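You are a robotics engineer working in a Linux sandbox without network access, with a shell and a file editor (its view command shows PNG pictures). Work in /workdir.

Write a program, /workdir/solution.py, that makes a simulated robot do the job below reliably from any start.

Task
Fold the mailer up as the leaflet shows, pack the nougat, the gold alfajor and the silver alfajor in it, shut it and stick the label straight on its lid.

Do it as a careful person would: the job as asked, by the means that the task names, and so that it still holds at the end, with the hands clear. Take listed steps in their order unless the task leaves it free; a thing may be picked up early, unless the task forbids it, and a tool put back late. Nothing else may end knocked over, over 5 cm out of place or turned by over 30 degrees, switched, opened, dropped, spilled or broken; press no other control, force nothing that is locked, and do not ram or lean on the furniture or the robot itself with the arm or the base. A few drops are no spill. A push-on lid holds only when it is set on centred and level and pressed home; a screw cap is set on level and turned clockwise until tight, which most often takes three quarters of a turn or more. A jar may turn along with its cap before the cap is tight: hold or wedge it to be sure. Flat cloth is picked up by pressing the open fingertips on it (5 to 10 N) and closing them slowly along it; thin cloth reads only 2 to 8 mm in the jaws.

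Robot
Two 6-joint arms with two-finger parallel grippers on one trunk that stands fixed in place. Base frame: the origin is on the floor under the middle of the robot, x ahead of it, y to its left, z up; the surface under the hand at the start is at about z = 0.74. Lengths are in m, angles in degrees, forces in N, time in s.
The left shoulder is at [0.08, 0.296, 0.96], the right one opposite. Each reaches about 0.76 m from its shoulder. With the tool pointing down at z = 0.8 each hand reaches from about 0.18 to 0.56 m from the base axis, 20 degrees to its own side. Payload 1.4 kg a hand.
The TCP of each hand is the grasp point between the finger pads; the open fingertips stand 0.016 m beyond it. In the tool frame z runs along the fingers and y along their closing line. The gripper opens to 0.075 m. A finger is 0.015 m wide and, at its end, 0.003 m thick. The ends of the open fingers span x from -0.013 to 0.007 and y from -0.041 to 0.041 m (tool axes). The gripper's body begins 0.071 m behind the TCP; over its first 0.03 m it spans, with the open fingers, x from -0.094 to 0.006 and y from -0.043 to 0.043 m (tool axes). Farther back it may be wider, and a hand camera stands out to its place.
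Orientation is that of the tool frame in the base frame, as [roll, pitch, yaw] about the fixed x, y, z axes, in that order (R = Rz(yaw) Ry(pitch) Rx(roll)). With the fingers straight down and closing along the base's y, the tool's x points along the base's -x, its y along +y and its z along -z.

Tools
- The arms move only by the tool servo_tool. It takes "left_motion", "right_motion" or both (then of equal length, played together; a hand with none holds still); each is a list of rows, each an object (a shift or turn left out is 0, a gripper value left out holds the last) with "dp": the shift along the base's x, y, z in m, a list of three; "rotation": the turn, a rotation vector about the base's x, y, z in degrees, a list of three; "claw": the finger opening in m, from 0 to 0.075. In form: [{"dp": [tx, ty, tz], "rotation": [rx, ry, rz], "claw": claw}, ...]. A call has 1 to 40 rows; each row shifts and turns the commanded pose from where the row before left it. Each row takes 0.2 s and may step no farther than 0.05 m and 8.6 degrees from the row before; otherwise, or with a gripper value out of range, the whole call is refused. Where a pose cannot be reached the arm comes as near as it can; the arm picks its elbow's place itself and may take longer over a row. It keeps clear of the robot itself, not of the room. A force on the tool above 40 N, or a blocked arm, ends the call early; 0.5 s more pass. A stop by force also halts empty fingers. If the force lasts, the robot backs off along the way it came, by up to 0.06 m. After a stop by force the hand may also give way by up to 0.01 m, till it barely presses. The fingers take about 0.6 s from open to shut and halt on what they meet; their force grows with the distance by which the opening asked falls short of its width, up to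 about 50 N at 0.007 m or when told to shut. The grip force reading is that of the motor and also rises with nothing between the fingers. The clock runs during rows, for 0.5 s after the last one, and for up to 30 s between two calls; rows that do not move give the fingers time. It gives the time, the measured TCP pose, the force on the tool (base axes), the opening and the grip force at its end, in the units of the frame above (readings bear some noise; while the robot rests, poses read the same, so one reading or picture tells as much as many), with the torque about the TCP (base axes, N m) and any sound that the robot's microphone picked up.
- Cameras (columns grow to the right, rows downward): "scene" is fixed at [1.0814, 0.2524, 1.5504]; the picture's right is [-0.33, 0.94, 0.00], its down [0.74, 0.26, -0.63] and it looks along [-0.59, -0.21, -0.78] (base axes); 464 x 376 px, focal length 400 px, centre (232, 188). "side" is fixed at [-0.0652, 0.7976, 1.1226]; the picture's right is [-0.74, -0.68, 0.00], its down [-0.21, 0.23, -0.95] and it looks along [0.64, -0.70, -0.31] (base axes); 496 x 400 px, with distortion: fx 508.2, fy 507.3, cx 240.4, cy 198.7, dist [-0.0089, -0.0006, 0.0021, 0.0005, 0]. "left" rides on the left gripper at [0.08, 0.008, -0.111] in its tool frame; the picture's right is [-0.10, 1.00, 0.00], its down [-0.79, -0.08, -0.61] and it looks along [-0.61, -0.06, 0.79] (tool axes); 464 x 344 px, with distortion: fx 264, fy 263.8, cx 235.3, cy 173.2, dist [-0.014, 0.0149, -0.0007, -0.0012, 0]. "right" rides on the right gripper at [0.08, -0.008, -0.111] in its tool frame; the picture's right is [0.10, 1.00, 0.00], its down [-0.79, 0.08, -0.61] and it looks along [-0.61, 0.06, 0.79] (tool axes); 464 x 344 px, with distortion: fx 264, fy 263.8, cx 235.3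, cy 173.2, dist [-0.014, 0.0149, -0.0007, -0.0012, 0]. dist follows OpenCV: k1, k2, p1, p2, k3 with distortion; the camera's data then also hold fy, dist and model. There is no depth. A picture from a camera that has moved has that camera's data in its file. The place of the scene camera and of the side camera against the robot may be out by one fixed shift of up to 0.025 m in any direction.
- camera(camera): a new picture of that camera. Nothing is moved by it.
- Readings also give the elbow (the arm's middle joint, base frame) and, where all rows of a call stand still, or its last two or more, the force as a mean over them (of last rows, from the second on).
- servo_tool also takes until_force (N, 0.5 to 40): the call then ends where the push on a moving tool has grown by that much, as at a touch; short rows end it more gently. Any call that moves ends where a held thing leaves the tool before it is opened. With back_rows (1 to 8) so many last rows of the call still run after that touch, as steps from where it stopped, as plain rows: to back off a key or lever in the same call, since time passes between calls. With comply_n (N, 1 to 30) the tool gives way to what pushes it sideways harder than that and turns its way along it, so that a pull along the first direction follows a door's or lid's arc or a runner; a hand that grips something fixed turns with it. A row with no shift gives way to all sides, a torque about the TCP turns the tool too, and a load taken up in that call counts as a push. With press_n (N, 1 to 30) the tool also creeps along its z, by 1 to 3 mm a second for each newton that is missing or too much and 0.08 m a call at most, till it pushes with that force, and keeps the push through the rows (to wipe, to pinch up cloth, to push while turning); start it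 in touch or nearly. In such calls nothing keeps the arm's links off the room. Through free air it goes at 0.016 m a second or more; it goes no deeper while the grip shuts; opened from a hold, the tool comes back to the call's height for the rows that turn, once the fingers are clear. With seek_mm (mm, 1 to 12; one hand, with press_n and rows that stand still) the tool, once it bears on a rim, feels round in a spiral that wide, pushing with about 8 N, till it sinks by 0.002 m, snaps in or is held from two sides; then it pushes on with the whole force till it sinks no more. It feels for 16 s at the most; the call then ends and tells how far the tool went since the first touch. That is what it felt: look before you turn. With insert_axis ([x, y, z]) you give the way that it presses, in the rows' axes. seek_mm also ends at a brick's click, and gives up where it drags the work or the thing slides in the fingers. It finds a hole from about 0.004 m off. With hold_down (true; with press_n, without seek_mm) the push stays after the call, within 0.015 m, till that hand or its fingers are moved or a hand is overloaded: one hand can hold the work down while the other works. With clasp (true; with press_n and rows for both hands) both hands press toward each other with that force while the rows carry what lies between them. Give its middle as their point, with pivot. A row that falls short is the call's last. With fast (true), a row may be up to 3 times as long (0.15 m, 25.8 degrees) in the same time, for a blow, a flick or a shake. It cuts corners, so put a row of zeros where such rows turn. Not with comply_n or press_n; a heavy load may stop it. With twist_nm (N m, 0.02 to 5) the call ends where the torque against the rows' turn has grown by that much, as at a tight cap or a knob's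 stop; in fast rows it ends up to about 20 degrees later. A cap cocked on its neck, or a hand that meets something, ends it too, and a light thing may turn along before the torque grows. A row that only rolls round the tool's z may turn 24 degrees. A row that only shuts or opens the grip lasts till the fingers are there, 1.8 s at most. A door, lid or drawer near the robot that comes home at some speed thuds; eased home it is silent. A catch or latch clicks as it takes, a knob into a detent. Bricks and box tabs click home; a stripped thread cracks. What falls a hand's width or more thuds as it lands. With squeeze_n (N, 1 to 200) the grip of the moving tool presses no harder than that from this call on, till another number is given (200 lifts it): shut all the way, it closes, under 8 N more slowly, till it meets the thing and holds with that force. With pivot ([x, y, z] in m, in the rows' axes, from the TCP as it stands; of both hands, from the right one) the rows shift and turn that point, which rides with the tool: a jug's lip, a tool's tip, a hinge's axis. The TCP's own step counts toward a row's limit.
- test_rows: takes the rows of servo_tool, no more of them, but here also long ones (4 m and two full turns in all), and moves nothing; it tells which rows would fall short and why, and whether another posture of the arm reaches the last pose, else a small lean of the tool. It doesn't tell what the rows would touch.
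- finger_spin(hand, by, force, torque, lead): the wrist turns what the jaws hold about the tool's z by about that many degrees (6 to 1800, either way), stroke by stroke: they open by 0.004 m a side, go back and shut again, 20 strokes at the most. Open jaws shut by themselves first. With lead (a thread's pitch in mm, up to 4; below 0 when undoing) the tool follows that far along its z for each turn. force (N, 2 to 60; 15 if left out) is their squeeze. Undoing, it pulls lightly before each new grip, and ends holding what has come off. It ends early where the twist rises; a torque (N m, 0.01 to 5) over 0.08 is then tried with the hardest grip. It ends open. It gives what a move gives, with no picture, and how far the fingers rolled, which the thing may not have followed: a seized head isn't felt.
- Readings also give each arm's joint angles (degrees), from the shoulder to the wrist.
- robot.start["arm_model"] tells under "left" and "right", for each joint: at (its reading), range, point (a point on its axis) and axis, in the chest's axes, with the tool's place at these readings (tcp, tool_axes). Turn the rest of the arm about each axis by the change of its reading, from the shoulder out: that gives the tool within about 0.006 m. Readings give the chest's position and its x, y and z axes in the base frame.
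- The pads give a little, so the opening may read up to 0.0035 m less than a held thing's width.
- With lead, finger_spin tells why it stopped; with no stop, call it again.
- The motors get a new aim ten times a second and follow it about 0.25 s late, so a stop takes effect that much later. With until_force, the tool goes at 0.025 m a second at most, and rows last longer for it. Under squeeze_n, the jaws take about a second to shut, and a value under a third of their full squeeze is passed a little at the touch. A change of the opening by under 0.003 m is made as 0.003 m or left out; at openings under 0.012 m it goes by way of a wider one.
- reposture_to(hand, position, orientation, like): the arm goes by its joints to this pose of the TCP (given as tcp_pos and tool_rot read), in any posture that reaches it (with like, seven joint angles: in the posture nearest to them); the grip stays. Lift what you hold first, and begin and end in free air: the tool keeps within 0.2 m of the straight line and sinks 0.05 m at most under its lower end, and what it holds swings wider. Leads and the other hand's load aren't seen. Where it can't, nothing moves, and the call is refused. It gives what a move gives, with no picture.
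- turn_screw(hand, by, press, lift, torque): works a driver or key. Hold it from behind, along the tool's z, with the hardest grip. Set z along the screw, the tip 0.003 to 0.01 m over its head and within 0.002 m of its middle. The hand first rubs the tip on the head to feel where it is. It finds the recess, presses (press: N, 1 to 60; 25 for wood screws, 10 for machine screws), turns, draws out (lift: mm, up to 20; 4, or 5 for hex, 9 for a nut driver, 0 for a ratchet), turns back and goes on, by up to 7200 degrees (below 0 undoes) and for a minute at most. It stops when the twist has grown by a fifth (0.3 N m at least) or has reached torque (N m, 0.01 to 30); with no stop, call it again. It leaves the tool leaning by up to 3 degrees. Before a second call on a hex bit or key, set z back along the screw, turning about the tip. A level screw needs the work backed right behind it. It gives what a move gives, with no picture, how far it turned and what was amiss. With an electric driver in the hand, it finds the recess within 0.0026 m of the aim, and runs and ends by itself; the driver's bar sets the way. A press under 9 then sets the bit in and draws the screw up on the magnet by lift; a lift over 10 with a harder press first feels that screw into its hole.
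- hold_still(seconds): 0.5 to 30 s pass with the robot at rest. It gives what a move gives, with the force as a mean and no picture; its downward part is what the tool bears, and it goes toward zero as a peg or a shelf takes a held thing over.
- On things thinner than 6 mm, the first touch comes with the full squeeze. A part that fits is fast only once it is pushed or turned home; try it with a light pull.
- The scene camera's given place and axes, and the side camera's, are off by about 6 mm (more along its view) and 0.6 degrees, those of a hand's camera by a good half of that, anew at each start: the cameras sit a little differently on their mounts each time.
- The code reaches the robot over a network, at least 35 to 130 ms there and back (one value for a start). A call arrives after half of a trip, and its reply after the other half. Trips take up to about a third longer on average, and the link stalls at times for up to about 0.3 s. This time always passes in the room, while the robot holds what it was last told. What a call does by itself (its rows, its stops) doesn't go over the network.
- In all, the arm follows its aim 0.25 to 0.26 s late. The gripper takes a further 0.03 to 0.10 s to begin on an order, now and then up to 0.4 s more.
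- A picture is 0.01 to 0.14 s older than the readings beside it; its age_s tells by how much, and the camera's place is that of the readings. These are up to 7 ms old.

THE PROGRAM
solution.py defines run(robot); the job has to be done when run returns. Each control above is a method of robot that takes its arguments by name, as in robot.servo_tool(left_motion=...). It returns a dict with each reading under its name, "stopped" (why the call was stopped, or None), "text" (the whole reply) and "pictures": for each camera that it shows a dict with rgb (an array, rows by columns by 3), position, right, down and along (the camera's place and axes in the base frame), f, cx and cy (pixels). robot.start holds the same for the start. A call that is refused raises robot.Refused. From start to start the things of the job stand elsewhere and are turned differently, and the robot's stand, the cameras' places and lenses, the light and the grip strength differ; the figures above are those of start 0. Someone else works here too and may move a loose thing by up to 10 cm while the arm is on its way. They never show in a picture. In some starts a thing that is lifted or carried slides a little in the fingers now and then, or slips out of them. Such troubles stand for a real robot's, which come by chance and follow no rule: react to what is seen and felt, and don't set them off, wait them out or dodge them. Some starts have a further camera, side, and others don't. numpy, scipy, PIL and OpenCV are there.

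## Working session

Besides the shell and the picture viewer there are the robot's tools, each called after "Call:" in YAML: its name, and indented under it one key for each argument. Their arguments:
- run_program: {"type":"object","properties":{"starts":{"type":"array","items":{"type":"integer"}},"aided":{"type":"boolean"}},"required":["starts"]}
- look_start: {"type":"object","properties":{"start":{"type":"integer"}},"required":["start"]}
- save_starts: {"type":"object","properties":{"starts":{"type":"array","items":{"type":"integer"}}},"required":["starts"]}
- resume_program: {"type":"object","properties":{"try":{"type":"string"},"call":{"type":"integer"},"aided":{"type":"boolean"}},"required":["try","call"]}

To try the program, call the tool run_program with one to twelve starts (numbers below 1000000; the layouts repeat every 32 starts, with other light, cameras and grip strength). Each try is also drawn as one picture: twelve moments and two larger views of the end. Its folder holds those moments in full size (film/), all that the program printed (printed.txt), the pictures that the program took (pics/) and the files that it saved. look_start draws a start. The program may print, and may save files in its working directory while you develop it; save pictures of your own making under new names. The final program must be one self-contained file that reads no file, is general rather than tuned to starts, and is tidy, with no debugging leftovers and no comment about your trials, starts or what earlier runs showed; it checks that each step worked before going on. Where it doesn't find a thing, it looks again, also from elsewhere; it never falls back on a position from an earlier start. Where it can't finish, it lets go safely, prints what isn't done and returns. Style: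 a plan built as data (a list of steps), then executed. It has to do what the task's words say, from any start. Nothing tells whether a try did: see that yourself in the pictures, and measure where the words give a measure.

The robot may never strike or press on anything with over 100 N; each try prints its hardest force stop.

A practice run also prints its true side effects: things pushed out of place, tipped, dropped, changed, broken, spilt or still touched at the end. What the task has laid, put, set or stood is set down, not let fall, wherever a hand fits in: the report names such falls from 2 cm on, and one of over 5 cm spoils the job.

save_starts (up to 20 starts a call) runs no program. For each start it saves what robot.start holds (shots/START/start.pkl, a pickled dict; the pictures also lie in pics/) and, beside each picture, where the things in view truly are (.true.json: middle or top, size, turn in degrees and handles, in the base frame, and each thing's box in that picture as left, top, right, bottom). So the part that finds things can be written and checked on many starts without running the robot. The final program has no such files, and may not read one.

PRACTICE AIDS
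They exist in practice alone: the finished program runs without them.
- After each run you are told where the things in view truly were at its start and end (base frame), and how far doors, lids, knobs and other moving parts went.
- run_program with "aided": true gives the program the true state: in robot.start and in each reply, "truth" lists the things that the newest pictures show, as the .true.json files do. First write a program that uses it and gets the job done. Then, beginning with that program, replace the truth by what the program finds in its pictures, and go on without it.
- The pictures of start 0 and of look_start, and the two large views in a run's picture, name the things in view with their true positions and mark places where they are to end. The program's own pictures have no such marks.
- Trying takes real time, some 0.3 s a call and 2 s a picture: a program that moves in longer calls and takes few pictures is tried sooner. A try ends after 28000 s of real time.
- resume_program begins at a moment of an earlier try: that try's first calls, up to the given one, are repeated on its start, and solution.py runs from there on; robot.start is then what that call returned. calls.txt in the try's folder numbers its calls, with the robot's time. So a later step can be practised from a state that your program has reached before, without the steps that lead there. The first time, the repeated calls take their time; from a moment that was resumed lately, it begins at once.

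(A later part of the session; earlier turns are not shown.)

```bash
cd /workdir && cat src/c_vision.py src/c_wares.py
```

```text
# ---------------------------------------------------------------- pictures

def box_corners(xs, ys, zs):
    return [(x, y, z) for x in xs for y in ys for z in zs]


# A finger's cross sections in the tool frame: z, least x, greatest x, thickness.
FINGER_SECTIONS = [(0.016, -0.007, 0.007, 0.003), (-0.011, -0.028, 0.007, 0.007), (-0.045, -0.056, 0.008, 0.020),
                   (-0.064, -0.098, 0.008, 0.024), (-0.080, -0.098, 0.008, 0.024)]


def gripper_pieces(opening):
    """Convex pieces of a gripper in its tool frame; the last two are the camera and its boom."""
    pieces = []
    for s in (1, -1):
        rings = [box_corners((back, front), (s * opening / 2, s * (opening / 2 + thick)), (z,))
                 for z, back, front, thick in FINGER_SECTIONS]
        pieces += [a + b for a, b in zip(rings, rings[1:])]
    pieces.append(box_corners((-0.096, 0.007), (-0.043, 0.043), (-0.071, -0.098)))
    pieces.append(box_corners((-0.096, -0.014), (-0.030, 0.030), (-0.098, -0.200)))
    pieces.append(box_corners((-0.014, 0.085), (-0.013, 0.013), (-0.118, -0.138)))
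    pieces.append(box_corners((0.078, 0.112), (-0.022, 0.022), (-0.102, -0.136)))
    return [np.array(p) for p in pieces]


def sample(image, xy):
    """Bilinear samples of an image at an array (rows, columns, 2) of pixel places."""
    return cv2.remap(image, xy.astype(np.float32), None, cv2.INTER_LINEAR, borderMode=cv2.BORDER_REPLICATE)


CARD_GREEN = 0.53


class View:
    """A picture with the camera's pose, how uncertain that pose is, and what the robot hides in it."""

    def __init__(self, picture):
        self.rgb = picture["rgb"].astype(np.float32)
        self.height, self.width = self.rgb.shape[:2]
        self.focal = vec(picture["f"], picture.get("fy", picture["f"]))
        self.centre = vec(picture["cx"], picture["cy"])
        self.dist = np.array(picture.get("dist", np.zeros(5)), float)
        u, _, vt = np.linalg.svd(np.array([picture["right"], picture["down"], picture["along"]]).T)
        self.given = pose(picture["position"], u @ vt)
        self.expect(self.given, np.diag([0.015] * 3 + [0.012] * 3) ** 2)
        smooth = cv2.GaussianBlur(self.rgb, (0, 0), 0.7)
        self.green = np.log((smooth[..., 1] + 8) / (smooth[..., 0] + 8))
        self.judge_by(CARD_GREEN)
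        self.hidden = np.zeros((self.height, self.width), np.uint8)

    def expect(self, camera, covariance):
        self.prior, self.pose, self.covariance = camera, camera.copy(), covariance

    def judge_by(self, card_green):
        """Sets the teal to be about 1 on the card, 0 on grey things and below 0 on wood."""
        self.teal = 1 + (self.green - np.float32(card_green)) / np.float32(0.5)

    def project(self, points):
        """Pixel places and depths."""
        local = (np.atleast_2d(points) - self.pose[:3, 3]) @ self.pose[:3, :3]
        depth = local[:, 2]
        x, y = np.clip(local[:, :2] / np.maximum(depth, 1e-3)[:, None], -3, 3).T
        k1, k2, p1, p2, k3 = self.dist
        r2 = np.minimum(x * x + y * y, 2.0)
        radial = 1 + r2 * (k1 + r2 * (k2 + r2 * k3))
        bent = np.c_[x * radial + 2 * p1 * x * y + p2 * (r2 + 2 * x * x), y * radial + p1 * (r2 + 2 * y * y) + 2 * p2 * x * y]
        return bent * self.focal + self.centre, depth

    def rays(self, pixels):
        """Directions in the base frame, of depth 1."""
        matrix = np.array([[self.focal[0], 0, self.centre[0]], [0, self.focal[1], self.centre[1]], [0, 0, 1]])
        flat = cv2.undistortPoints(np.asarray(pixels, float).reshape(-1, 1, 2), matrix, self.dist).reshape(-1, 2)
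        return np.c_[flat, np.ones(len(flat))] @ self.pose[:3, :3].T

    def on_level(self, pixels, z):
        rays = self.rays(pixels)
        return self.pose[:3, 3] + rays * ((z - self.pose[2, 3]) / rays[:, 2])[:, None]

    def within(self, pixels, border=0):
        return (pixels >= border).all(-1) & (pixels <= vec(self.width, self.height) - 1 - border).all(-1)

    def hide(self, corners, margin):
        """Marks what a convex body covers."""
        pixels, depth = self.project(corners)
        if depth.max() < 0.02:
            return
        near = depth > 0.01
        hull = cv2.convexHull(np.round(pixels[near]).astype(np.int32))
        cv2.fillConvexPoly(self.hidden, hull, 1)
        cv2.polylines(self.hidden, [hull], True, 1, int(np.clip(2 * margin * self.focal[0] / depth[near].mean(), 1, 80)))

    def hide_solids(self, solids):
        for frame, halves in solids:
            self.hide(apply(frame, np.array(box_corners(*[(-1, 1)] * 3)) * halves), 0.002)

    def steepness(self, points, normals):
        """How fast a pixel moves along its normal when the point moves."""
        local = (points - self.pose[:3, 3]) @ self.pose[:3, :3]
        n = normals * self.focal
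        inner = np.c_[n, -(n * local[:, :2]).sum(1) / local[:, 2]] / local[:, 2:]
        return inner @ self.pose[:3, :3].T


def outline_in(view, poses):
    """The part of the mailer's silhouette that the view should show: panel, point, pixel and its outward normal."""
    turned = poses[EDGE_OWNER, :3, :3]
    points = np.einsum("nij,nj->ni", turned, EDGE_POINT) + poses[EDGE_OWNER, :3, 3]
    outward, face = np.einsum("nij,nj->ni", turned, EDGE_NORMAL), turned[:, :, 2]
    eye = view.pose[:3, 3]
    sight = points - eye
    across = np.cross(np.cross(face, outward), sight)
    across *= (np.sign((across * outward).sum(1)) / (np.linalg.norm(across, axis=1) + 1e-12))[:, None]
    points = points + face * (np.sign((across * face).sum(1)) * CARD / 2)[:, None]
    pixels, depth = view.project(points)
    keep = view.within(pixels, 4) & (depth > 0.03)
    owner, points, pixels, depth, across, outward, face = (
        a[keep] for a in (EDGE_OWNER, points, pixels, depth, across, outward, face))
    pixel_size = (depth / view.focal[0])[:, None]
    along = view.project(points + np.cross(face, outward) * 1e-3)[0] - pixels
    normals = np.c_[-along[:, 1], along[:, 0]]
    length = np.linalg.norm(along, axis=1)
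    normals /= (length + 1e-9)[:, None]
    normals *= np.sign(((view.project(points + across * 1e-3)[0] - pixels) * normals).sum(1))[:, None]
    weight = np.minimum(length * pixel_size[:, 0] / 1e-3, 1) * np.minimum(0.004 / pixel_size[:, 0] / 3, 1)
    count = len(points)
    met = cast(poses, eye, np.vstack([points + across * pixel_size * k for k in (0.7, 3.0)]))[0]
    free = (met[:count] < 0) & (met[count:] < 0) & (weight > 0.05)
    return tuple(a[free] for a in (owner, points, pixels, normals, weight))


def find_rims(view, pixels, normals, reach):
    """How far along each normal the card really ends, and where such an end was found."""
    steps = np.arange(-reach - 3, reach + 3.01, 0.5)
    places = pixels[:, None] + steps[None, :, None] * normals[:, None]
    teal = sample(view.teal, places)
    unseen = (sample(view.hidden, places) > 0) | ~view.within(places)
    n = len(steps) - 12
    part = lambda a, k: a[:, 6 + k:6 + k + n]
    ends = (part(teal, 0) > 0.3) & (part(teal, 1) <= 0.3) & (part(teal, 5) < 0.25)
    ends &= np.maximum(part(teal, -3), part(teal, -6)) > 0.55
    ends &= ~(part(unseen, -4) | part(unseen, 0) | part(unseen, 5))
    distance = np.where(ends, np.abs(steps[6:6 + n]), np.inf)
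    rows, best = np.arange(len(pixels)), distance.argmin(1)
    found = np.isfinite(distance[rows, best])
    window = best[:, None] + np.arange(13)
    colours = sample(view.rgb, places[rows[:, None], window])
    inside, outside = colours[:, 1], colours[:, 12]
    change = outside - inside
    share = ((colours - inside[:, None]) * change[:, None]).sum(2) / ((change * change).sum(1)[:, None] + 1)
    last = 11 - np.argmax(share[:, 11::-1] < 0.5, axis=1)
    a, b = share[rows, last], share[rows, last + 1]
    offset = steps[best + last] + 0.5 * np.clip((0.5 - a) / (b - a + 1e-6), 0, 1)
    seen = ~unseen[:, len(steps) // 2 - 4:len(steps) // 2 + 6].any(1)
    return offset, found, seen


class Fit:
    """Moves a guess of the mailer and the cameras' poses until the outlines agree with the pictures."""

    def __init__(self, views, guess, shift=0.0, turn=0.0, slack=None):
        self.views, self.guess = views, guess
        self.mailer = guess.folded({})
        spread = np.zeros(len(NAMES))
        for name, degrees in (slack or {}).items():
            spread[INDEX[name]] = math.radians(degrees)
        self.spread = np.maximum(np.r_[shift, shift, math.radians(turn), spread[1:]], 1e-6)
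        self.size = len(self.spread)
        self.covariance, self.agreement = None, []

    def drift(self):
        """How far the estimate has moved from the guess."""
        moved = gap(self.guess.frame, self.mailer.frame)
        return np.concatenate([moved[[0, 1, 5]], np.radians(self.mailer.angles - self.guess.angles)[1:]]
                              + [gap(v.prior, v.pose) for v in self.views])

    def step(self, reach):
        poses = self.mailer.poses()
        total = self.size + 6 * len(self.views)
        prior = np.zeros((total, total))
        prior[:self.size, :self.size] = np.diag(self.spread ** -2)
        pivots = np.einsum("nij,nj->ni", poses[:, :3, :3], CREASE_POINT) + poses[:, :3, 3]
        axes = np.einsum("nij,nj->ni", poses[:, :3, :3], CREASE_AXIS)
        blocks, misses, weights = [np.zeros((0, total))], [np.zeros(0)], [np.zeros(0)]
        self.agreement = []
        for k, view in enumerate(self.views):
            own = slice(self.size + 6 * k, self.size + 6 * k + 6)
            prior[own, own] = np.linalg.inv(view.covariance)
            owner, points, pixels, normals, weight = outline_in(view, poses)
            if not len(points):
                self.agreement.append((0, 0))
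                continue
            offset, found, seen = find_rims(view, pixels, normals, reach)
            close = found & (np.abs(offset) < 1.5)
            self.agreement.append((int(close.sum()), int((seen | close).sum())))
            owner, points, normals = owner[found], points[found], normals[found]
            g = view.steepness(points, normals)
            rows = np.zeros((len(g), total))
            rows[:, :2] = g[:, :2]
            rows[:, 2] = np.cross(points - self.mailer.frame[:3, 3], g)[:, 2]
            lever = np.cross(axes[None], points[:, None] - pivots[None])
            rows[:, 3:self.size] = ((lever * g[:, None]).sum(2) * CARRIED[owner])[:, 1:]
            rows[:, own] = -np.c_[g, np.cross(points - view.pose[:3, 3], g)]
            blocks.append(rows)
            misses.append(offset[found])
            weights.append(weight[found])
        rows, miss, weight = np.vstack(blocks), np.concatenate(misses), np.concatenate(weights)
        scale, drift, change = max(0.7, reach / 4), self.drift(), np.zeros(total)
        for _ in range(3):
            robust = weight / (1 + ((miss - rows @ change) / scale) ** 2) / (2 * scale) ** 2
            normal = rows.T @ (rows * robust[:, None]) + prior
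            change = np.linalg.solve(normal, rows.T @ (robust * miss) - prior @ drift)
        self.covariance = np.linalg.inv(normal)
        self.mailer.frame = nudge(self.mailer.frame, vec(change[0], change[1], 0, 0, 0, change[2]))
        self.mailer.angles[1:] += np.degrees(change[3:self.size])
        for k, view in enumerate(self.views):
            view.pose = nudge(view.pose, change[self.size + 6 * k:self.size + 6 * k + 6])

    def run(self, reach=24):
        for r in (40, 40, 32, 24, 24, 16, 16, 12, 8, 8, 5, 5, 3, 3, 3):
            if r <= reach:
                self.step(r)
        return self

    def share(self):
        """How much of the outline that should show is where it should be."""
        agreeing, expected = np.sum(self.agreement, 0)
        return agreeing / (expected + 10)


def mismatch(views, mailer):
    """The area in m2 in which the views and the mailer's shape disagree on whether there is card."""
    area, poses = 0.0, mailer.poses()
    for view in views:
        drawn = np.zeros((view.height, view.width), np.uint8)
        for panel, outline in zip(poses, OUTLINES):
            pixels, depth = view.project(apply(panel, outline))
            if depth.min() > 0.02:
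                cv2.fillPoly(drawn, [np.round(pixels * 4).astype(np.int32)], 1, shift=2)
        teal, seen = view.teal, view.hidden == 0
        wrong = (seen & (drawn > 0) & (teal < 0.15)).sum() + (seen & (drawn == 0) & (teal > 0.6)).sum()
        area += wrong * (np.linalg.norm(view.pose[:3, 3] - mailer.frame[:3, 3]) / view.focal[0]) ** 2
    return area


def relocated(views, mailer):
    """The mailer, moved over the table in ever smaller steps for as long as that makes it match the views better."""
    least = mismatch(views, mailer)
    for size in [1.0] * 5 + [0.5] * 4 + [0.25] * 4 + [0.12] * 3:
        around = [Mailer(nudge(mailer.frame, size * vec(0.04 * x, 0.04 * y, 0, 0, 0, 0.25 * turn)), mailer.angles)
                  for x, y, turn in itertools.product((-1, 0, 1), repeat=3) if 0 < abs(x) + abs(y) + abs(turn) < 3]
        areas = [mismatch(views, shape) for shape in around]
        if min(areas) < least:
            least, mailer = min(areas), around[np.argmin(areas)]
    return mailer


FINGER_CONTOUR = np.array([(0.008, 0.0236, -0.055), (0.0066, 0.007, -0.0112), (0.0067, 0.0022, 0.0146),
                           (0.0067, -0.0004, 0.0146), (-0.0068, -0.0003, 0.0146), (-0.056, 0.0018, -0.045)])


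def mount_from_fingers(views, nominal, opening):
    """The camera's true pose in the tool frame, from where its own fingers show in these views."""
    points, tangents = [], []
    for s in (1, -1):
        corners = FINGER_CONTOUR * (1, s, 1) + (0, s * opening / 2, 0)
        for a, b, count in zip(corners, corners[1:], (12, 8, 3, 5, 12)):
            points += [a + (b - a) * (k + 0.5) / count for k in range(count)]
            tangents += [unit(b - a)] * count
    points, tangents = np.array(points), np.array(tangents)
    slopes = [[cv2.Sobel(np.log(v.rgb + 8), cv2.CV_32F, *d) for d in ((1, 0), (0, 1))] for v in views]
    lens = copy.copy(views[0])
    spread = vec(0.0022, 0.0022, 0.004, 0.003, 0.003, 0.003)

    def pixels(x, at=points):
        lens.pose = nominal @ pose(x[:3], rot_exp(x[3:]))
        return lens.project(at)[0]

    def contrast(places, normals):
        return sum(np.sqrt(np.linalg.norm(sample(gx, places) * normals[..., :1] + sample(gy, places) * normals[..., 1:], axis=2))
                   for gx, gy in slopes)

    x = np.zeros(6)
    start = pixels(x)
    along = pixels(x, points + tangents * 1e-4) - start
    normals = np.c_[-along[:, 1], along[:, 0]] / np.linalg.norm(along, axis=1)[:, None]
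    shifts = np.stack(np.meshgrid(*[np.arange(-20, 21.0)] * 2), -1).reshape(-1, 2)
    goal = np.vstack([start[part] + shifts[contrast(start[part] + shifts[:, None], normals[None, part]).sum(1).argmax()]
                      for part in (slice(0, 40), slice(40, 80))])
    x = least_squares(lambda x: np.r_[(pixels(x) - goal).ravel() / 4, x / spread], x).x
    for reach in (3, 2, 2):
        steps = np.arange(-reach, reach + 0.01, 0.25)
        now = pixels(x)
        strength = contrast(now[:, None] + steps[None, :, None] * normals[:, None], normals[:, None]) ** 2
        weight = np.maximum(strength - 0.6 * strength.max(1, keepdims=True), 0)
        weight *= np.abs(steps - steps[strength.argmax(1)][:, None]) < 1.6
        goal = now + normals * ((weight * steps).sum(1) / (weight.sum(1) + 1e-9))[:, None]
        x = least_squares(lambda x: np.r_[((pixels(x) - goal) * normals).sum(1) / 0.5, x / spread], x, loss="soft_l1").x
    return nominal @ pose(x[:3], rot_exp(x[3:]))


def card_colour(view):
    """The greenest colour that covers a good part of the view, which is the card's; None if there is none."""
    red, green, blue = view.rgb.transpose(2, 0, 1)
    likely = (green > 60) & (view.green > 0.33) & (blue < 1.3 * green) & (blue > 0.7 * green) & (view.hidden == 0)
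    likely = cv2.erode(likely.astype(np.uint8), np.ones((5, 5), np.uint8)) > 0
    return float(np.percentile(view.green[likely], 55)) if likely.sum() > 800 else None


def find_blank(views, level):
    """A rough frame of the flat blank, by laying its shape over the table as the views show it."""
    cell = 0.005
    xs, ys = np.arange(-0.15, 1.15, cell), np.arange(-0.75, 0.85, cell)
    grid = np.stack(list(np.meshgrid(xs, ys, indexing="ij")) + [np.full((len(xs), len(ys)), level)], -1).reshape(-1, 3)
    votes = np.zeros((len(xs), len(ys)), np.float32)
    for view in views:
        pixels, depth = view.project(grid)
        pixels = pixels.reshape(len(xs), len(ys), 2)
        teal = sample(view.teal, pixels)
        seen = view.within(pixels) & (depth.reshape(teal.shape) > 0.05) & (sample(view.hidden, pixels) == 0)
        votes += seen * ((teal > 0.6) * 1.0 - (teal < -0.1) * 1.0).astype(np.float32)
    half = 62
    offsets = np.stack(np.meshgrid(*[np.arange(-half, half + 1) * cell] * 2, indexing="ij"), -1)
    best = (-np.inf, None)
    for yaw in range(-180, 180, 3):
        shape = (sample((PANEL_MAP >= 0).astype(np.float32), (offsets @ rot(EZ, yaw)[:2, :2] - MAP_ORIGIN) / MAP_STEP))
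        shape = 1.5 * shape - 0.5 * cv2.dilate(shape, np.ones((11, 11), np.uint8))
        _, score, _, (j, i) = cv2.minMaxLoc(cv2.matchTemplate(votes, shape, cv2.TM_CCORR))
        if score > best[0]:
            best = (score, pose((xs[i + half], ys[j + half], level), rot(EZ, yaw)))
    return best[1] if best[0] * cell ** 2 > 0.03 else None


# ---------------------------------------------------------------- finding the other things

TABLE = 0.74
LABEL_LENGTH, LABEL_WIDTH = 0.085, 0.055
TABLE_MIDDLE, TABLE_HALVES = vec(0.5, 0, TABLE), vec(0.42, 0.62)


def rectangle(length, width):
    return np.array([(1, 1), (-1, 1), (-1, -1), (1, -1)]) * (length / 2, width / 2)


DISC = np.array([(math.cos(a), math.sin(a)) for a in np.radians(range(0, 360, 10))])
# Each thing's half sizes, the outline and height of its top, the tints of its middle, its rim and its ground, and the turns that it may have.
Look = namedtuple("Look", "halves outline top middle rim ground turns")
LOOKS = {"label": Look(vec(LABEL_LENGTH, LABEL_WIDTH, 0) / 2, rectangle(LABEL_LENGTH, LABEL_WIDTH), 0.075, "white", "white", "dark", range(-60, 61, 12)),
         "nougat": Look(vec(0.0425, 0.02, 0.008), rectangle(0.085, 0.04), 0.016, "red", "red", "bare", range(-90, 90, 15)),
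         "gold alfajor": Look(vec(0.0275, 0.0275, 0.009), DISC * 0.025, 0.018, "grey", "yellow", "bare", (0,)),
         "silver alfajor": Look(vec(0.0275, 0.0275, 0.009), DISC * 0.025, 0.018, "grey", "grey", "bare", (0,))}


def ramp(value, low, high):
    return np.clip((value - low) / (high - low), 0, 1)


class Patch:
    """A piece of a plane as a view shows it from straight above."""

    def __init__(self, view, frame, halves, cell):
        self.frame, self.cell = frame, cell
        self.grid = np.stack(np.meshgrid(*(np.arange(-n, n + 1) * cell for n in np.round(np.asarray(halves) / cell)), [0.0], indexing="ij"), -1)[:, :, 0]
        pixels, depth = view.project(apply(frame, self.grid.reshape(-1, 3)))
        pixels = pixels.reshape(*self.grid.shape[:2], 2)
        self.seen = view.within(pixels, 2) & (depth.reshape(pixels.shape[:2]) > 0.05) & (sample(view.hidden, pixels) == 0)
        self.colour, self.teal = np.log(sample(view.rgb, pixels) + 8), sample(view.teal, pixels)

    def tints(self, wood):
        """How much of each tint every cell shows, from 0 to 1, given the table's colour in this view."""
        red, green, blue = np.moveaxis(cv2.GaussianBlur(self.colour, (0, 0), 0.7) - wood, -1, 0)
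        plain, purple, light = 1 - ramp(self.teal, 0.3, 0.6), red + blue - 2 * green, ramp(green, -0.9, -0.5)
        grey, bright = ramp(blue - red, 0.1, 0.28) * plain, ramp(green, -0.28, -0.08)
        timber = (1 - ramp(np.abs(blue - red), 0.12, 0.22)) * (1 - ramp(np.abs(purple), 0.15, 0.25)) * light
        tints = {"grey": grey, "white": grey * bright, "yellow": ramp(green - blue, 0.08, 0.3), "red": np.maximum(ramp(purple, 0.2, 0.5), 0.6 * grey * bright),
                 "bare": np.maximum(timber, 1 - plain), "dark": grey * (1 - bright)}
        return {name: (tint * self.seen).astype(np.float32) for name, tint in tints.items()}

    def edges(self):
        """The edges' strength, times the cosine and the sine of twice their direction."""
        smooth = cv2.GaussianBlur(self.colour, (0, 0), 0.8)
        gx, gy = (cv2.Sobel(smooth, cv2.CV_32F, *d) / (8000 * self.cell) for d in ((0, 1), (1, 0)))
        doubled = ((gx + 1j * gy) ** 2).sum(-1)
        doubled *= self.seen * ramp(np.abs(doubled) ** 0.25, 0.1, 0.5) / (np.abs(doubled) + 1e-9)
        return doubled.real.astype(np.float32), doubled.imag.astype(np.float32)


def wood_colour(view):
    """The logarithm of the table's colour in a view."""
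    patch = Patch(view, pose(TABLE_MIDDLE), (0.22, 0.45), 0.008)
    colours = patch.colour[patch.seen & (patch.teal < 0.2)]
    if len(colours) < 50:
        return np.log(vec(200, 160, 105))
    colours = colours[colours[:, 1] >= np.percentile(colours[:, 1], 85) - 0.5]
    return np.median(colours[colours[:, 2] - colours[:, 0] <= np.percentile(colours[:, 2] - colours[:, 0], 65)], 0)


def stencils(outline, turn, foot, cell):
    """Weights over a thing's middle, its rim, its surroundings and its edges. Foot is where its base shows beside its top."""
    half = int(np.abs(outline).max() * 1.3 / cell + (np.linalg.norm(foot) + 0.014) / cell) + 2
    top = outline @ rot(EZ, turn)[:2, :2].T
    hull = cv2.convexHull(np.float32(np.vstack([top, top + foot])))[:, 0]
    fine = 4 * (2 * half + 1)

    def filled(polygon):
        image = np.zeros((fine, fine), np.uint8)
        cv2.fillConvexPoly(image, np.round((polygon[:, ::-1] / cell * 4 + fine / 2 - 0.5) * 8).astype(np.int32), 255, shift=3)
        return cv2.resize(image, (2 * half + 1,) * 2, interpolation=cv2.INTER_AREA) / np.float32(255)

    middle, face, whole = filled(top * 0.72), filled(top), filled(hull)
    beyond = cv2.distanceTransform(np.uint8(whole < 0.5), cv2.DIST_L2, 3) * cell
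    areas = [middle, face - middle, np.float32((beyond > 0.003 + cell) & (beyond < 0.012 + 2 * cell))]
    slopes = [cv2.Sobel(area, cv2.CV_32F, 0, 1) + 1j * cv2.Sobel(area, cv2.CV_32F, 1, 0) for area in [face, whole] + [middle, middle] * (len(outline) > 4)]
    lines = sum(slope ** 2 / (np.abs(slope) + 1e-9) for slope in slopes) / sum(np.abs(slope).sum() for slope in slopes)
    return [area / area.sum() for area in areas] + [np.float32(lines.real), np.float32(lines.imag)]


def likeness(view, look, frame, halves, cell, turns, solid=False):
    """How much each cell of a plane looks like the middle of a thing's top, from 0 to 1, for each turn; and how much of such a top shows."""
    patch = Patch(view, frame, halves, cell)
    tints, sight = patch.tints(wood_colour(view)), apply(inv(frame), view.pose[:3, 3])
    seen, scores = np.float32(patch.seen), []
    if not seen.any():
        return np.zeros((len(turns), *seen.shape)), seen, patch.grid

    def summed(layer, weight):
        return cv2.filter2D(layer, -1, weight, borderType=cv2.BORDER_CONSTANT)

    edges = patch.edges()
    for turn in turns:
        middle, rim, around, *lines = stencils(look.outline, turn, np.clip(solid * 2 * look.halves[2] * sight[:2] / sight[2], -0.03, 0.03), cell)
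        colour = np.minimum(summed(tints[look.middle], middle), 1.3 * summed(tints[look.rim], rim)) - 0.7 * summed(tints[look.rim] + (1 - seen) / 2, around)
        outline = sum(summed(*pair) for pair in zip(edges, lines))
        scores.append(np.sqrt(np.maximum(colour, 0) * np.maximum(outline, 0)) * ramp(summed(tints[look.ground] + (1 - seen) / 3, around), 0.15, 0.5))
    return np.array(scores), ramp(summed(seen, (middle + rim) / 2), 0.75, 0.95), patch.grid


def spot(views, look, frame, halves):
    """Where on the plane of a frame, within these half sizes, the views agree on the top of a thing: how well, and its frame there."""
    total, count = 0, 0.3
    for view in views:
        scores, shown, grid = likeness(view, look, frame, np.add(halves, 0.06), 0.004, look.turns)
        total, count = total + shown * maximum_filter(scores, (1, 5, 5)), count + shown
    merit = uniform_filter(total / count * (np.abs(grid[..., :2]) <= halves).all(-1), (1, 3, 3))
    turn, *cell = np.unravel_index(merit.argmax(), merit.shape)
    frame = frame @ pose(grid[tuple(cell)], rot(EZ, look.turns[turn]))
    shifts, weights, total, count = [np.zeros(6)], [1e-6], 0, 0.2
    for view in views:
        found = frame
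        for turns in ((-9, -6, -3, 0, 3, 6, 9), (-2, -1, 0, 1, 2)) if len(look.turns) > 1 else ((0,),):
            scores, shown, grid = likeness(view, look, found, (0.09, 0.09), 0.001, turns, True)
            scores *= np.linalg.norm(grid, axis=-1) < 0.022
            turn, *cell = np.unravel_index(scores.argmax(), scores.shape)
            found, shown = found @ pose(grid[tuple(cell)], rot(EZ, turns[turn])), shown[90, 90]
            if scores.max() < 0.2:
                break
        nearness = np.linalg.norm(view.pose[:3, 3] - frame[:3, 3]) ** -1
        total, count = total + shown * scores.max(), count + shown
        shifts.append(gap(frame, found))
        weights.append((shown + 0.01) * (scores.max() * nearness) ** 4)
    return float(total / count), nudge(frame, np.average(shifts, 0, weights))


def best_corner(gains, cell, towards):
    """The corner of the quarter of the table's plane, reaching toward these signs, that holds the greatest gains."""
    sums = gains[::-towards[0], ::-towards[1]].cumsum(0).cumsum(1)[::-towards[0], ::-towards[1]]
    return TABLE_MIDDLE[:2] + (np.array(np.unravel_index(sums.argmax(), sums.shape)) - np.array(sums.shape) // 2) * cell


def find_bounds(views, cell=0.005):
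    """The table's near left corner, and that of the leaflet, behind which no view shows bare table."""
    patches = [Patch(view, pose(TABLE_MIDDLE), TABLE_HALVES, cell) for view in views]
    bare = np.array([patch.tints(wood_colour(view))["bare"] for view, patch in zip(views, patches)]).sum(0)
    seen = np.sum([patch.seen for patch in patches], 0)
    x, y, _ = np.moveaxis(patches[0].grid + TABLE_MIDDLE, -1, 0)
    share = bare / np.maximum(seen, 1)
    table = best_corner((share - 0.6) * np.minimum(seen, 2) * ((x < 0.42) | (y > 0.2)) * (y > -0.45), cell, (1, -1))
    leaflet = best_corner((0.45 - share) * np.minimum(seen, 3) * (x > 0.56) * (y > -0.4) * (y < table[1] - 0.1), cell, (1, -1))
    return table, leaflet
```

```bash
cd /workdir && cat src/e_calib.py src/f_plan.py
```

```text
# ---------------------------------------------------------------- getting the bearings

def facing(heading, pitch=0.0, roll=0.0):
    """Tool axes: the camera looks toward heading; pitch swings the fingers that way, roll to its left."""
    return rot(EZ, heading) @ rot(EY, np.negative(pitch)) @ rot(EX, roll) @ DOWN


def bearing(hand, point):
    """The direction in which the hand's arm stretches to reach a point."""
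    away = np.asarray(point)[:2] - hand.chain.points[0][:2]
    return math.degrees(math.atan2(away[1], away[0]))


def leaning(hand, point, heading, lean):
    """Tool axes with the fingers swung away from the arm's own shoulder."""
    toward = bearing(hand, point)
    return rot(rot(EZ, toward) @ EY, -lean) @ facing(heading)


def looking_at(point, axes, height):
    """The tool pose at that height over a point from which the hand's camera sees the point well."""
    sight = axes @ unit((-0.42, 0, 0.9))
    eye_to_tool = -axes @ vec(0.08, 0, -0.11)
    return pose(point + sight * (height - eye_to_tool[2]) / sight[2] + eye_to_tool, axes)


def parked(hand):
    return Stop(pose((0.27, hand.side * 0.36, 0.99), facing(-hand.side * 10, 12)))


# Where the left hand goes to look over the table, the right one opposite: x, y, z, heading, pitch, roll.
LOOKOUTS = [(0.31, 0.19, 1.05, 80, -10, -15), (0.45, 0.22, 1.08, -50, 15, 20), (0.36, 0.37, 1.06, -70, -10, 20),
            (0.37, 0.47, 1.08, -60, 0, 20), (0.31, 0.49, 1.05, -60, 0, 15)]


def survey(rig, hands):
    """Pictures of the whole table, from the fixed camera and from these hands, which are parked before and after."""
    views = [rig.view(rig.fixed[0])]
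    for x, y, z, heading, pitch, roll in LOOKOUTS:
        rig.move({hand: Stop(pose((x, hand.side * y, z), facing(hand.side * heading, pitch, hand.side * roll)), 0.0) for hand in hands}, 0.25, free=True)
        views += [rig.view(hand.name) for hand in hands]
    rig.move({hand: parked(hand) for hand in hands}, 0.25, free=True)
    return views


def sightings(rig, hand, blank):
    """Pictures of the flat blank from several postures of one arm, each located against the blank, with the weight of that pose."""
    views, hand.calibrated = [], False
    for turn, lean, ahead, across, height in ((0, 5, 0.03, 0, 0.17), (50, 15, 0.0, 0.03, 0.13), (-50, 15, 0.05, 0.03, 0.13),
                                              (0, 25, 0.03, -0.02, 0.12), (0, -8, 0.0, 0.09, 0.12)):
        point = apply(blank.frame, (ahead, hand.side * across, 0))
        for extra in range(0, 45, 3):
            target = looking_at(point, leaning(hand, point, bearing(hand, point) + turn, lean + extra), height)
            joints, miss = hand.solve(target, spare=0.05)
            if miss < 0.001 and joints[2] > math.radians(38):
                break
            point = point - rot(EZ, bearing(hand, point)) @ EX * 0.006
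        rig.move({hand: Stop(target, 0.075)}, 0.25, free=True)
        views.append(rig.view(hand.name))
    hand.mount = mount_from_fingers(views, hand.nominal_mount, hand.opening)
    fits, floor = [Fit([view], blank).run(40) for view in views], np.diag([0.0004] * 3 + [0.0015] * 3) ** 2
    trace(hand.name, [fit.agreement[0] for fit in fits])  #dev
    return [(view, np.linalg.cholesky(np.linalg.inv(fit.covariance[-6:, -6:] + floor)).T)
            for view, fit in zip(views, fits) if fit.agreement[0][0] > 80 and fit.share() > 0.7]


def solve_offsets(rig, rounds):
    """From rounds of sightings, each with the blank's frame: each hand's joint offsets and change of mount, the last round's true frame, and the misfit."""
    spread = np.r_[np.tile(np.r_[np.radians([1.5, 1.0, 1.0, 1.5, 1.5, 3.5]), [0.0004] * 3, [0.002] * 3], 2), np.tile([0.05, 0.05, 0.0005, 0.2], len(rounds))]

    def parts(x):
        hands = {hand: (own[:6], pose(own[6:9], rot_exp(own[9:]))) for hand, own in zip(rig.hands.values(), x[:24].reshape(2, 12))}
        return hands, [nudge(frame, vec(*own[:3], 0, 0, own[3])) for (frame, _), own in zip(rounds, x[24:].reshape(-1, 4))]

    def misses(x):
        hands, frames = parts(x)
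        out = []
        for placed, (frame, seen) in zip(frames, rounds):
            for view, weight in seen:
                hand = rig.hands[view.name]
                offset, change = hands[hand]
                camera = hand.chain.forward(view.motor + offset - BACKLASH * view.lean) @ hand.mount @ change
                out.append(weight @ gap(camera, placed @ inv(frame) @ view.pose))
        return np.concatenate(out + [x / spread])

    result = least_squares(misses, np.zeros(len(spread)), x_scale=spread, loss="soft_l1", f_scale=2)
    hands, frames = parts(result.x)
    misfits = np.sqrt(np.mean(result.fun[:-len(spread)].reshape(-1, 6) ** 2, 1))
    trace("calibration", misfits.round(1), np.degrees(result.x[:6]).round(1), np.degrees(result.x[12:18]).round(1), result.x[24:])  #dev
    return hands, frames[-1], float(np.percentile(misfits, 75))


# ---------------------------------------------------------------- keeping clear

def gripper_balls():
    """Balls that fill the shut gripper: centres in the tool frame, radii, and the side of the finger (or 0)."""
    balls = []
    heights, backs, fronts, thicknesses = np.array(FINGER_SECTIONS)[::-1].T
    for z in (0.0145, 0.009, 0.002, -0.007, -0.018, -0.031, -0.046, -0.066):
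        back, front, radius = (np.interp(z, heights, part) for part in (backs, fronts, thicknesses / 2))
        for x in np.linspace(back + radius, front - radius, 2 if z > -0.01 else 3 if z > -0.05 else 4):
            balls += [(x, s * radius, z, radius, s) for s in (1, -1)]
    balls += [(x, y, -0.085, 0.016, 0) for x in (-0.083, -0.045, -0.007) for y in (-0.029, 0.029)]
    balls += [(-0.044, 0, -0.12, 0.035, 0), (-0.044, 0, -0.166, 0.04, 0), (0.015, 0, -0.128, 0.016, 0), (0.055, 0, -0.128, 0.016, 0)]
    balls += [(0.095, y, -0.119, 0.022, 0) for y in (-0.008, 0.008)]
    balls = np.array(balls)
    return balls[:, :3], balls[:, 3], balls[:, 4]


BALL_CENTRE, BALL_RADIUS, BALL_SIDE = gripper_balls()
ARM_BALLS = np.array([(0, 0, 0, 1), (0, 0, 1, 0), (0, 0.25, 0.75, 0), (0, 0.5, 0.5, 0), (0, 0.75, 0.25, 0), (0, 1, 0, 0)])
RADII = np.r_[BALL_RADIUS, 0.04, 0.045, 0.04, 0.04, 0.045, 0.055]
ON_FINGER = np.r_[BALL_SIDE != 0, np.zeros(len(ARM_BALLS), bool)]
ON_TIP = ON_FINGER & (np.resize(BALL_CENTRE[:, 2], len(RADII)) > -0.035)
ROOM = np.r_[np.clip(0.2 * (np.linalg.norm(BALL_CENTRE - EZ * TIP, axis=1) - 0.007), 0, 0.016), [0.02] * len(ARM_BALLS)]
COARSE = (RADII > 0.009) | (np.arange(len(RADII)) % 6 < 2)
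TRUNK = (pose((0, 0, 0.9)), vec(0.06, 0.06, 0.5))
PEDESTAL = (pose((0, 0, 0.5)), vec(0.146, 0.45, 0.35))


def panel_boxes():
    """Boxes that fill the panels of the flat blank: name, panel number, pose and half sizes."""
    boxes = []
    for i, name in enumerate(NAMES):
        low, high = OUTLINES[i].min(0), OUTLINES[i].max(0)
        if name.endswith("wing"):
            side = np.sign(low[1])
            low[0], high[0] = 0.168, 0.218
            boxes.append((name + " root", i, pose((0.1645, side * 0.1, 0), rot(EZ, side * 50)), vec(0.03, 0.02, CARD / 2)))
        boxes.append((name, i, pose((low + high) / 2), (high - low + EZ * CARD) / 2))
    return boxes


PANEL_BOXES = panel_boxes()


def solids_of(mailer):
    """The panels that stand off the table, as boxes by name: pose and half sizes."""
    poses = mailer.poses()
    return {name: (poses[i] @ place, halves) for name, i, place, halves in PANEL_BOXES
            if poses[i, 2, 2] < 0.999 or poses[i, 2, 3] > TABLE + 0.01}


def posed_balls(hand, tools, claw):
    """Centres of an arm's balls for an array of poses, and how far its joints go into their last degrees."""
    q, bones = hand.chain.postures(tools)
    centres = (BALL_CENTRE + np.outer(BALL_SIDE, EY) * np.asarray(claw)[..., None, None] / 2) @ np.swapaxes(tools[..., :3, :3], -1, -2) + tools[..., None, :3, 3]
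    low, high = hand.limits(0.15)
    return np.concatenate([centres, ARM_BALLS @ bones], -2), np.maximum(np.maximum(low - q, q - high), 0) / 0.13


def distances(points, solids):
    """How far each point is outside each of these boxes."""
    frames, halves = (np.array(part) for part in zip(*solids.values()))
    axes = frames[:, :3, :3].transpose(1, 2, 0).reshape(3, -1).astype(np.float32)
    origins = np.einsum("bji,bj->ib", frames[:, :3, :3], frames[:, :3, 3]).astype(np.float32)
    beyond = np.abs((points.astype(np.float32) @ axes).reshape(*points.shape[:-1], 3, -1) - origins) - halves.T.astype(np.float32)
    return np.sqrt((np.maximum(beyond, 0) ** 2).sum(-2)) + np.minimum(beyond.max(-2), 0)


def crowding(centres, solids, touch, extra=0.0, radii=RADII):
    """For each ball, how much of the room it should have is taken: 0 for none, 1 where it runs into something."""
    room = ROOM + extra
    taken = (room - (centres[..., 2] - radii - TABLE)) / (room + 0.008) * ~(ON_FINGER & ("table" in touch))
    allowed = ON_FINGER[:, None] & np.array([name in touch for name in solids])
    wanted = np.where(allowed, 0, np.asarray(room)[..., None] + 0.004)
    share = (wanted - distances(centres, solids) + radii[:, None]) / (wanted + np.where(allowed, 0.006, 0.001))
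    return np.maximum(np.maximum(taken, (share * ~(ON_TIP[:, None] & ("all" in touch))).max(-1)), 0)


def widened(centres, tools, claw):
    """The balls with the jaws wide open, as the robot takes them when it keeps clear of itself."""
    sides = np.r_[BALL_SIDE, np.zeros(len(ARM_BALLS))][:, None]
    return centres + sides * (tools[..., :3, 1] * (0.0375 - np.asarray(claw)[..., None] / 2))[..., None, :]


def cramping(wide):
    """The same against the robot's pedestal."""
    beyond = np.abs(wide[..., :len(BALL_SIDE), :] - PEDESTAL[0][:3, 3]) - PEDESTAL[1]
    distance = np.linalg.norm(np.maximum(beyond, 0), axis=-1) + np.minimum(beyond.max(-1), 0) - BALL_RADIUS
    return np.maximum((0.04 - distance + np.where(BALL_SIDE == 0, 0.008, 0.02)) / 0.025, 0).max(-1, keepdims=True)


def jostling(one, other, extra=0.0):
    """The same between the two arms."""
    one, other = one[..., COARSE, :], other[..., COARSE, :]
    squared = (one ** 2).sum(-1)[..., None] + (other ** 2).sum(-1)[..., None, :] - 2 * one @ np.swapaxes(other, -1, -2)
    distance = np.sqrt(np.maximum(squared, 0)) - RADII[COARSE] - RADII[COARSE, None]
    return np.maximum((0.03 + extra - distance.min(-1)) / (0.03 + extra), 0)


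class Moment:
    """A moment of a planned action: its phase, the mailer's shape, and the stops of the hands that move."""

    def __init__(self, phase, mailer, stops):
        self.phase, self.mailer, self.stops = phase, mailer, stops


def judge(script, solids, still):
    """The cost of a list of moments, and its worst tightness: beyond 1 it cannot be run. Still are hands that stay put."""
    cost, worst, placed = 0, 0, {}
    wide = {hand: posed_balls(hand, hand.tool(), 0.075)[0] for hand in still}
    for moment in script:
        around, parts = {**solids, **solids_of(moment.mailer)}, []
        for hand, stop in moment.stops.items():
            centres, strain = posed_balls(hand, stop.tool, stop.claw)
            placed[hand] = (centres, stop.touch)
            wide[hand] = widened(centres, stop.tool, stop.claw)
            parts += [strain, cramping(wide[hand])]
        parts += [crowding(centres, around, touch) for centres, touch in placed.values()]
        if len(wide) == 2:
            parts.append(jostling(*wide.values()))
        for part in parts:
            cost = cost + part.max(-1) ** 2 + 0.1 * (part ** 2).sum(-1)
            worst = np.maximum(worst, part.max(-1))
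        if judge.verbose and max(p.max() for p in parts) > judge.verbose:  #dev
            trace("  key", moment.phase, [h.name for h in moment.stops], [(round(float(p.max()), 2), int(p.argmax())) for p in parts], culprits(placed, around))  #dev
    return cost, worst


judge.verbose = False  #dev
RANDOM = np.random.default_rng(1)


def choose(rate, ranges, rounds=6, count=160):
    """The parameters within their ranges that rate best. A range is (low, high) or (low, liked, high)."""
    low, high = (np.array([r[k] for r in ranges.values()], float) for k in (0, -1))
    liked = np.array([r[1] if len(r) == 3 else np.nan for r in ranges.values()])
    trial = RANDOM.uniform(low, high, (2 * count, len(low)))
    for _ in range(rounds):
        cost, worst = rate(dict(zip(ranges, trial.T)))
        cost = cost + np.nansum(((trial - liked) / (high - low + 1e-9)) ** 2, 1)
        order = np.argsort(cost)[:count // 8]
        elite, best = trial[order], (float(cost[order[0]]), float(worst[order[0]]), dict(zip(ranges, trial[order[0]])))
        parents = elite[RANDOM.integers(len(elite), size=(3, count))]
        fresh = (parents[0] + elite[0]) / 2 + 0.6 * (parents[1] - parents[2]) + RANDOM.normal(0, 0.025, parents[0].shape) * (high - low)
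        trial = np.vstack([elite[:4], np.clip(fresh, low, high)])
    return best


def route(hand, stop, other, solids):
    """Stops that take a hand to this one by its joints, round everything; None if there is no such way."""
    begin, end = hand.joints(), hand.solve(stop.tool)[0]
    claw = max(hand.opening, stop.claw or 0)
    still = posed_balls(other, other.tool(), 0.075)[0]
    radii = RADII + 0.028 * (hand.carries is not None) * (np.arange(len(RADII)) < 4)
    shares = np.linspace(0, 1, 25)
    blend = np.array([np.interp(shares, (0, 0.33, 0.67, 1), row) for row in np.eye(4)]).T
    extra = 0.015 * np.minimum(np.minimum(shares, 1 - shares) * 5, 1)[:, None]

    def corners(p):
        bulge = np.stack(list(p.values()), -1).reshape(-1, 2, 6)
        return np.linspace(begin, end, 4) + np.pad(bulge, ((0, 0), (1, 1), (0, 0)))

    def tightness(q):
        tools = hand.chain.tools(q)
        centres, strain = posed_balls(hand, tools, claw)
        wide = widened(centres, tools, claw)
        taken = np.maximum(crowding(centres, solids, (), extra, radii).max(-1), jostling(wide, still, 2 * extra).max(-1))
        return np.maximum(taken, np.maximum(strain.max(-1), cramping(wide)[..., 0]) * 0.8)

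    def rate(p):
        q = corners(p)
        taken = tightness(blend @ q)
        taken = taken - np.maximum(np.maximum(direct[0] * (1 - shares * 8), direct[-1] * (shares * 8 - 7)) - 0.3, 0)
        return (np.maximum(taken, 0) ** 3).sum(1) + 0.15 * np.linalg.norm(np.diff(q, axis=1), axis=2).sum(1), taken[:, 1:-1].max(1)

    direct = tightness(begin + (end - begin) * shares[:, None])
    if direct.max() < 0.25:
        return [stop]
    for span in (0.3, 0.7):
        cost, worst, p = choose(rate, {k: (-span, 0, span) for k in range(12)}, 6, 48)
        if worst < 0.8:
            return [stop.but(tool=tool) for tool in hand.chain.tools(corners(p)[0, 1:3])] + [stop]
    trace("no route", hand.name, worst, direct.round(1))  #dev
    return None
```

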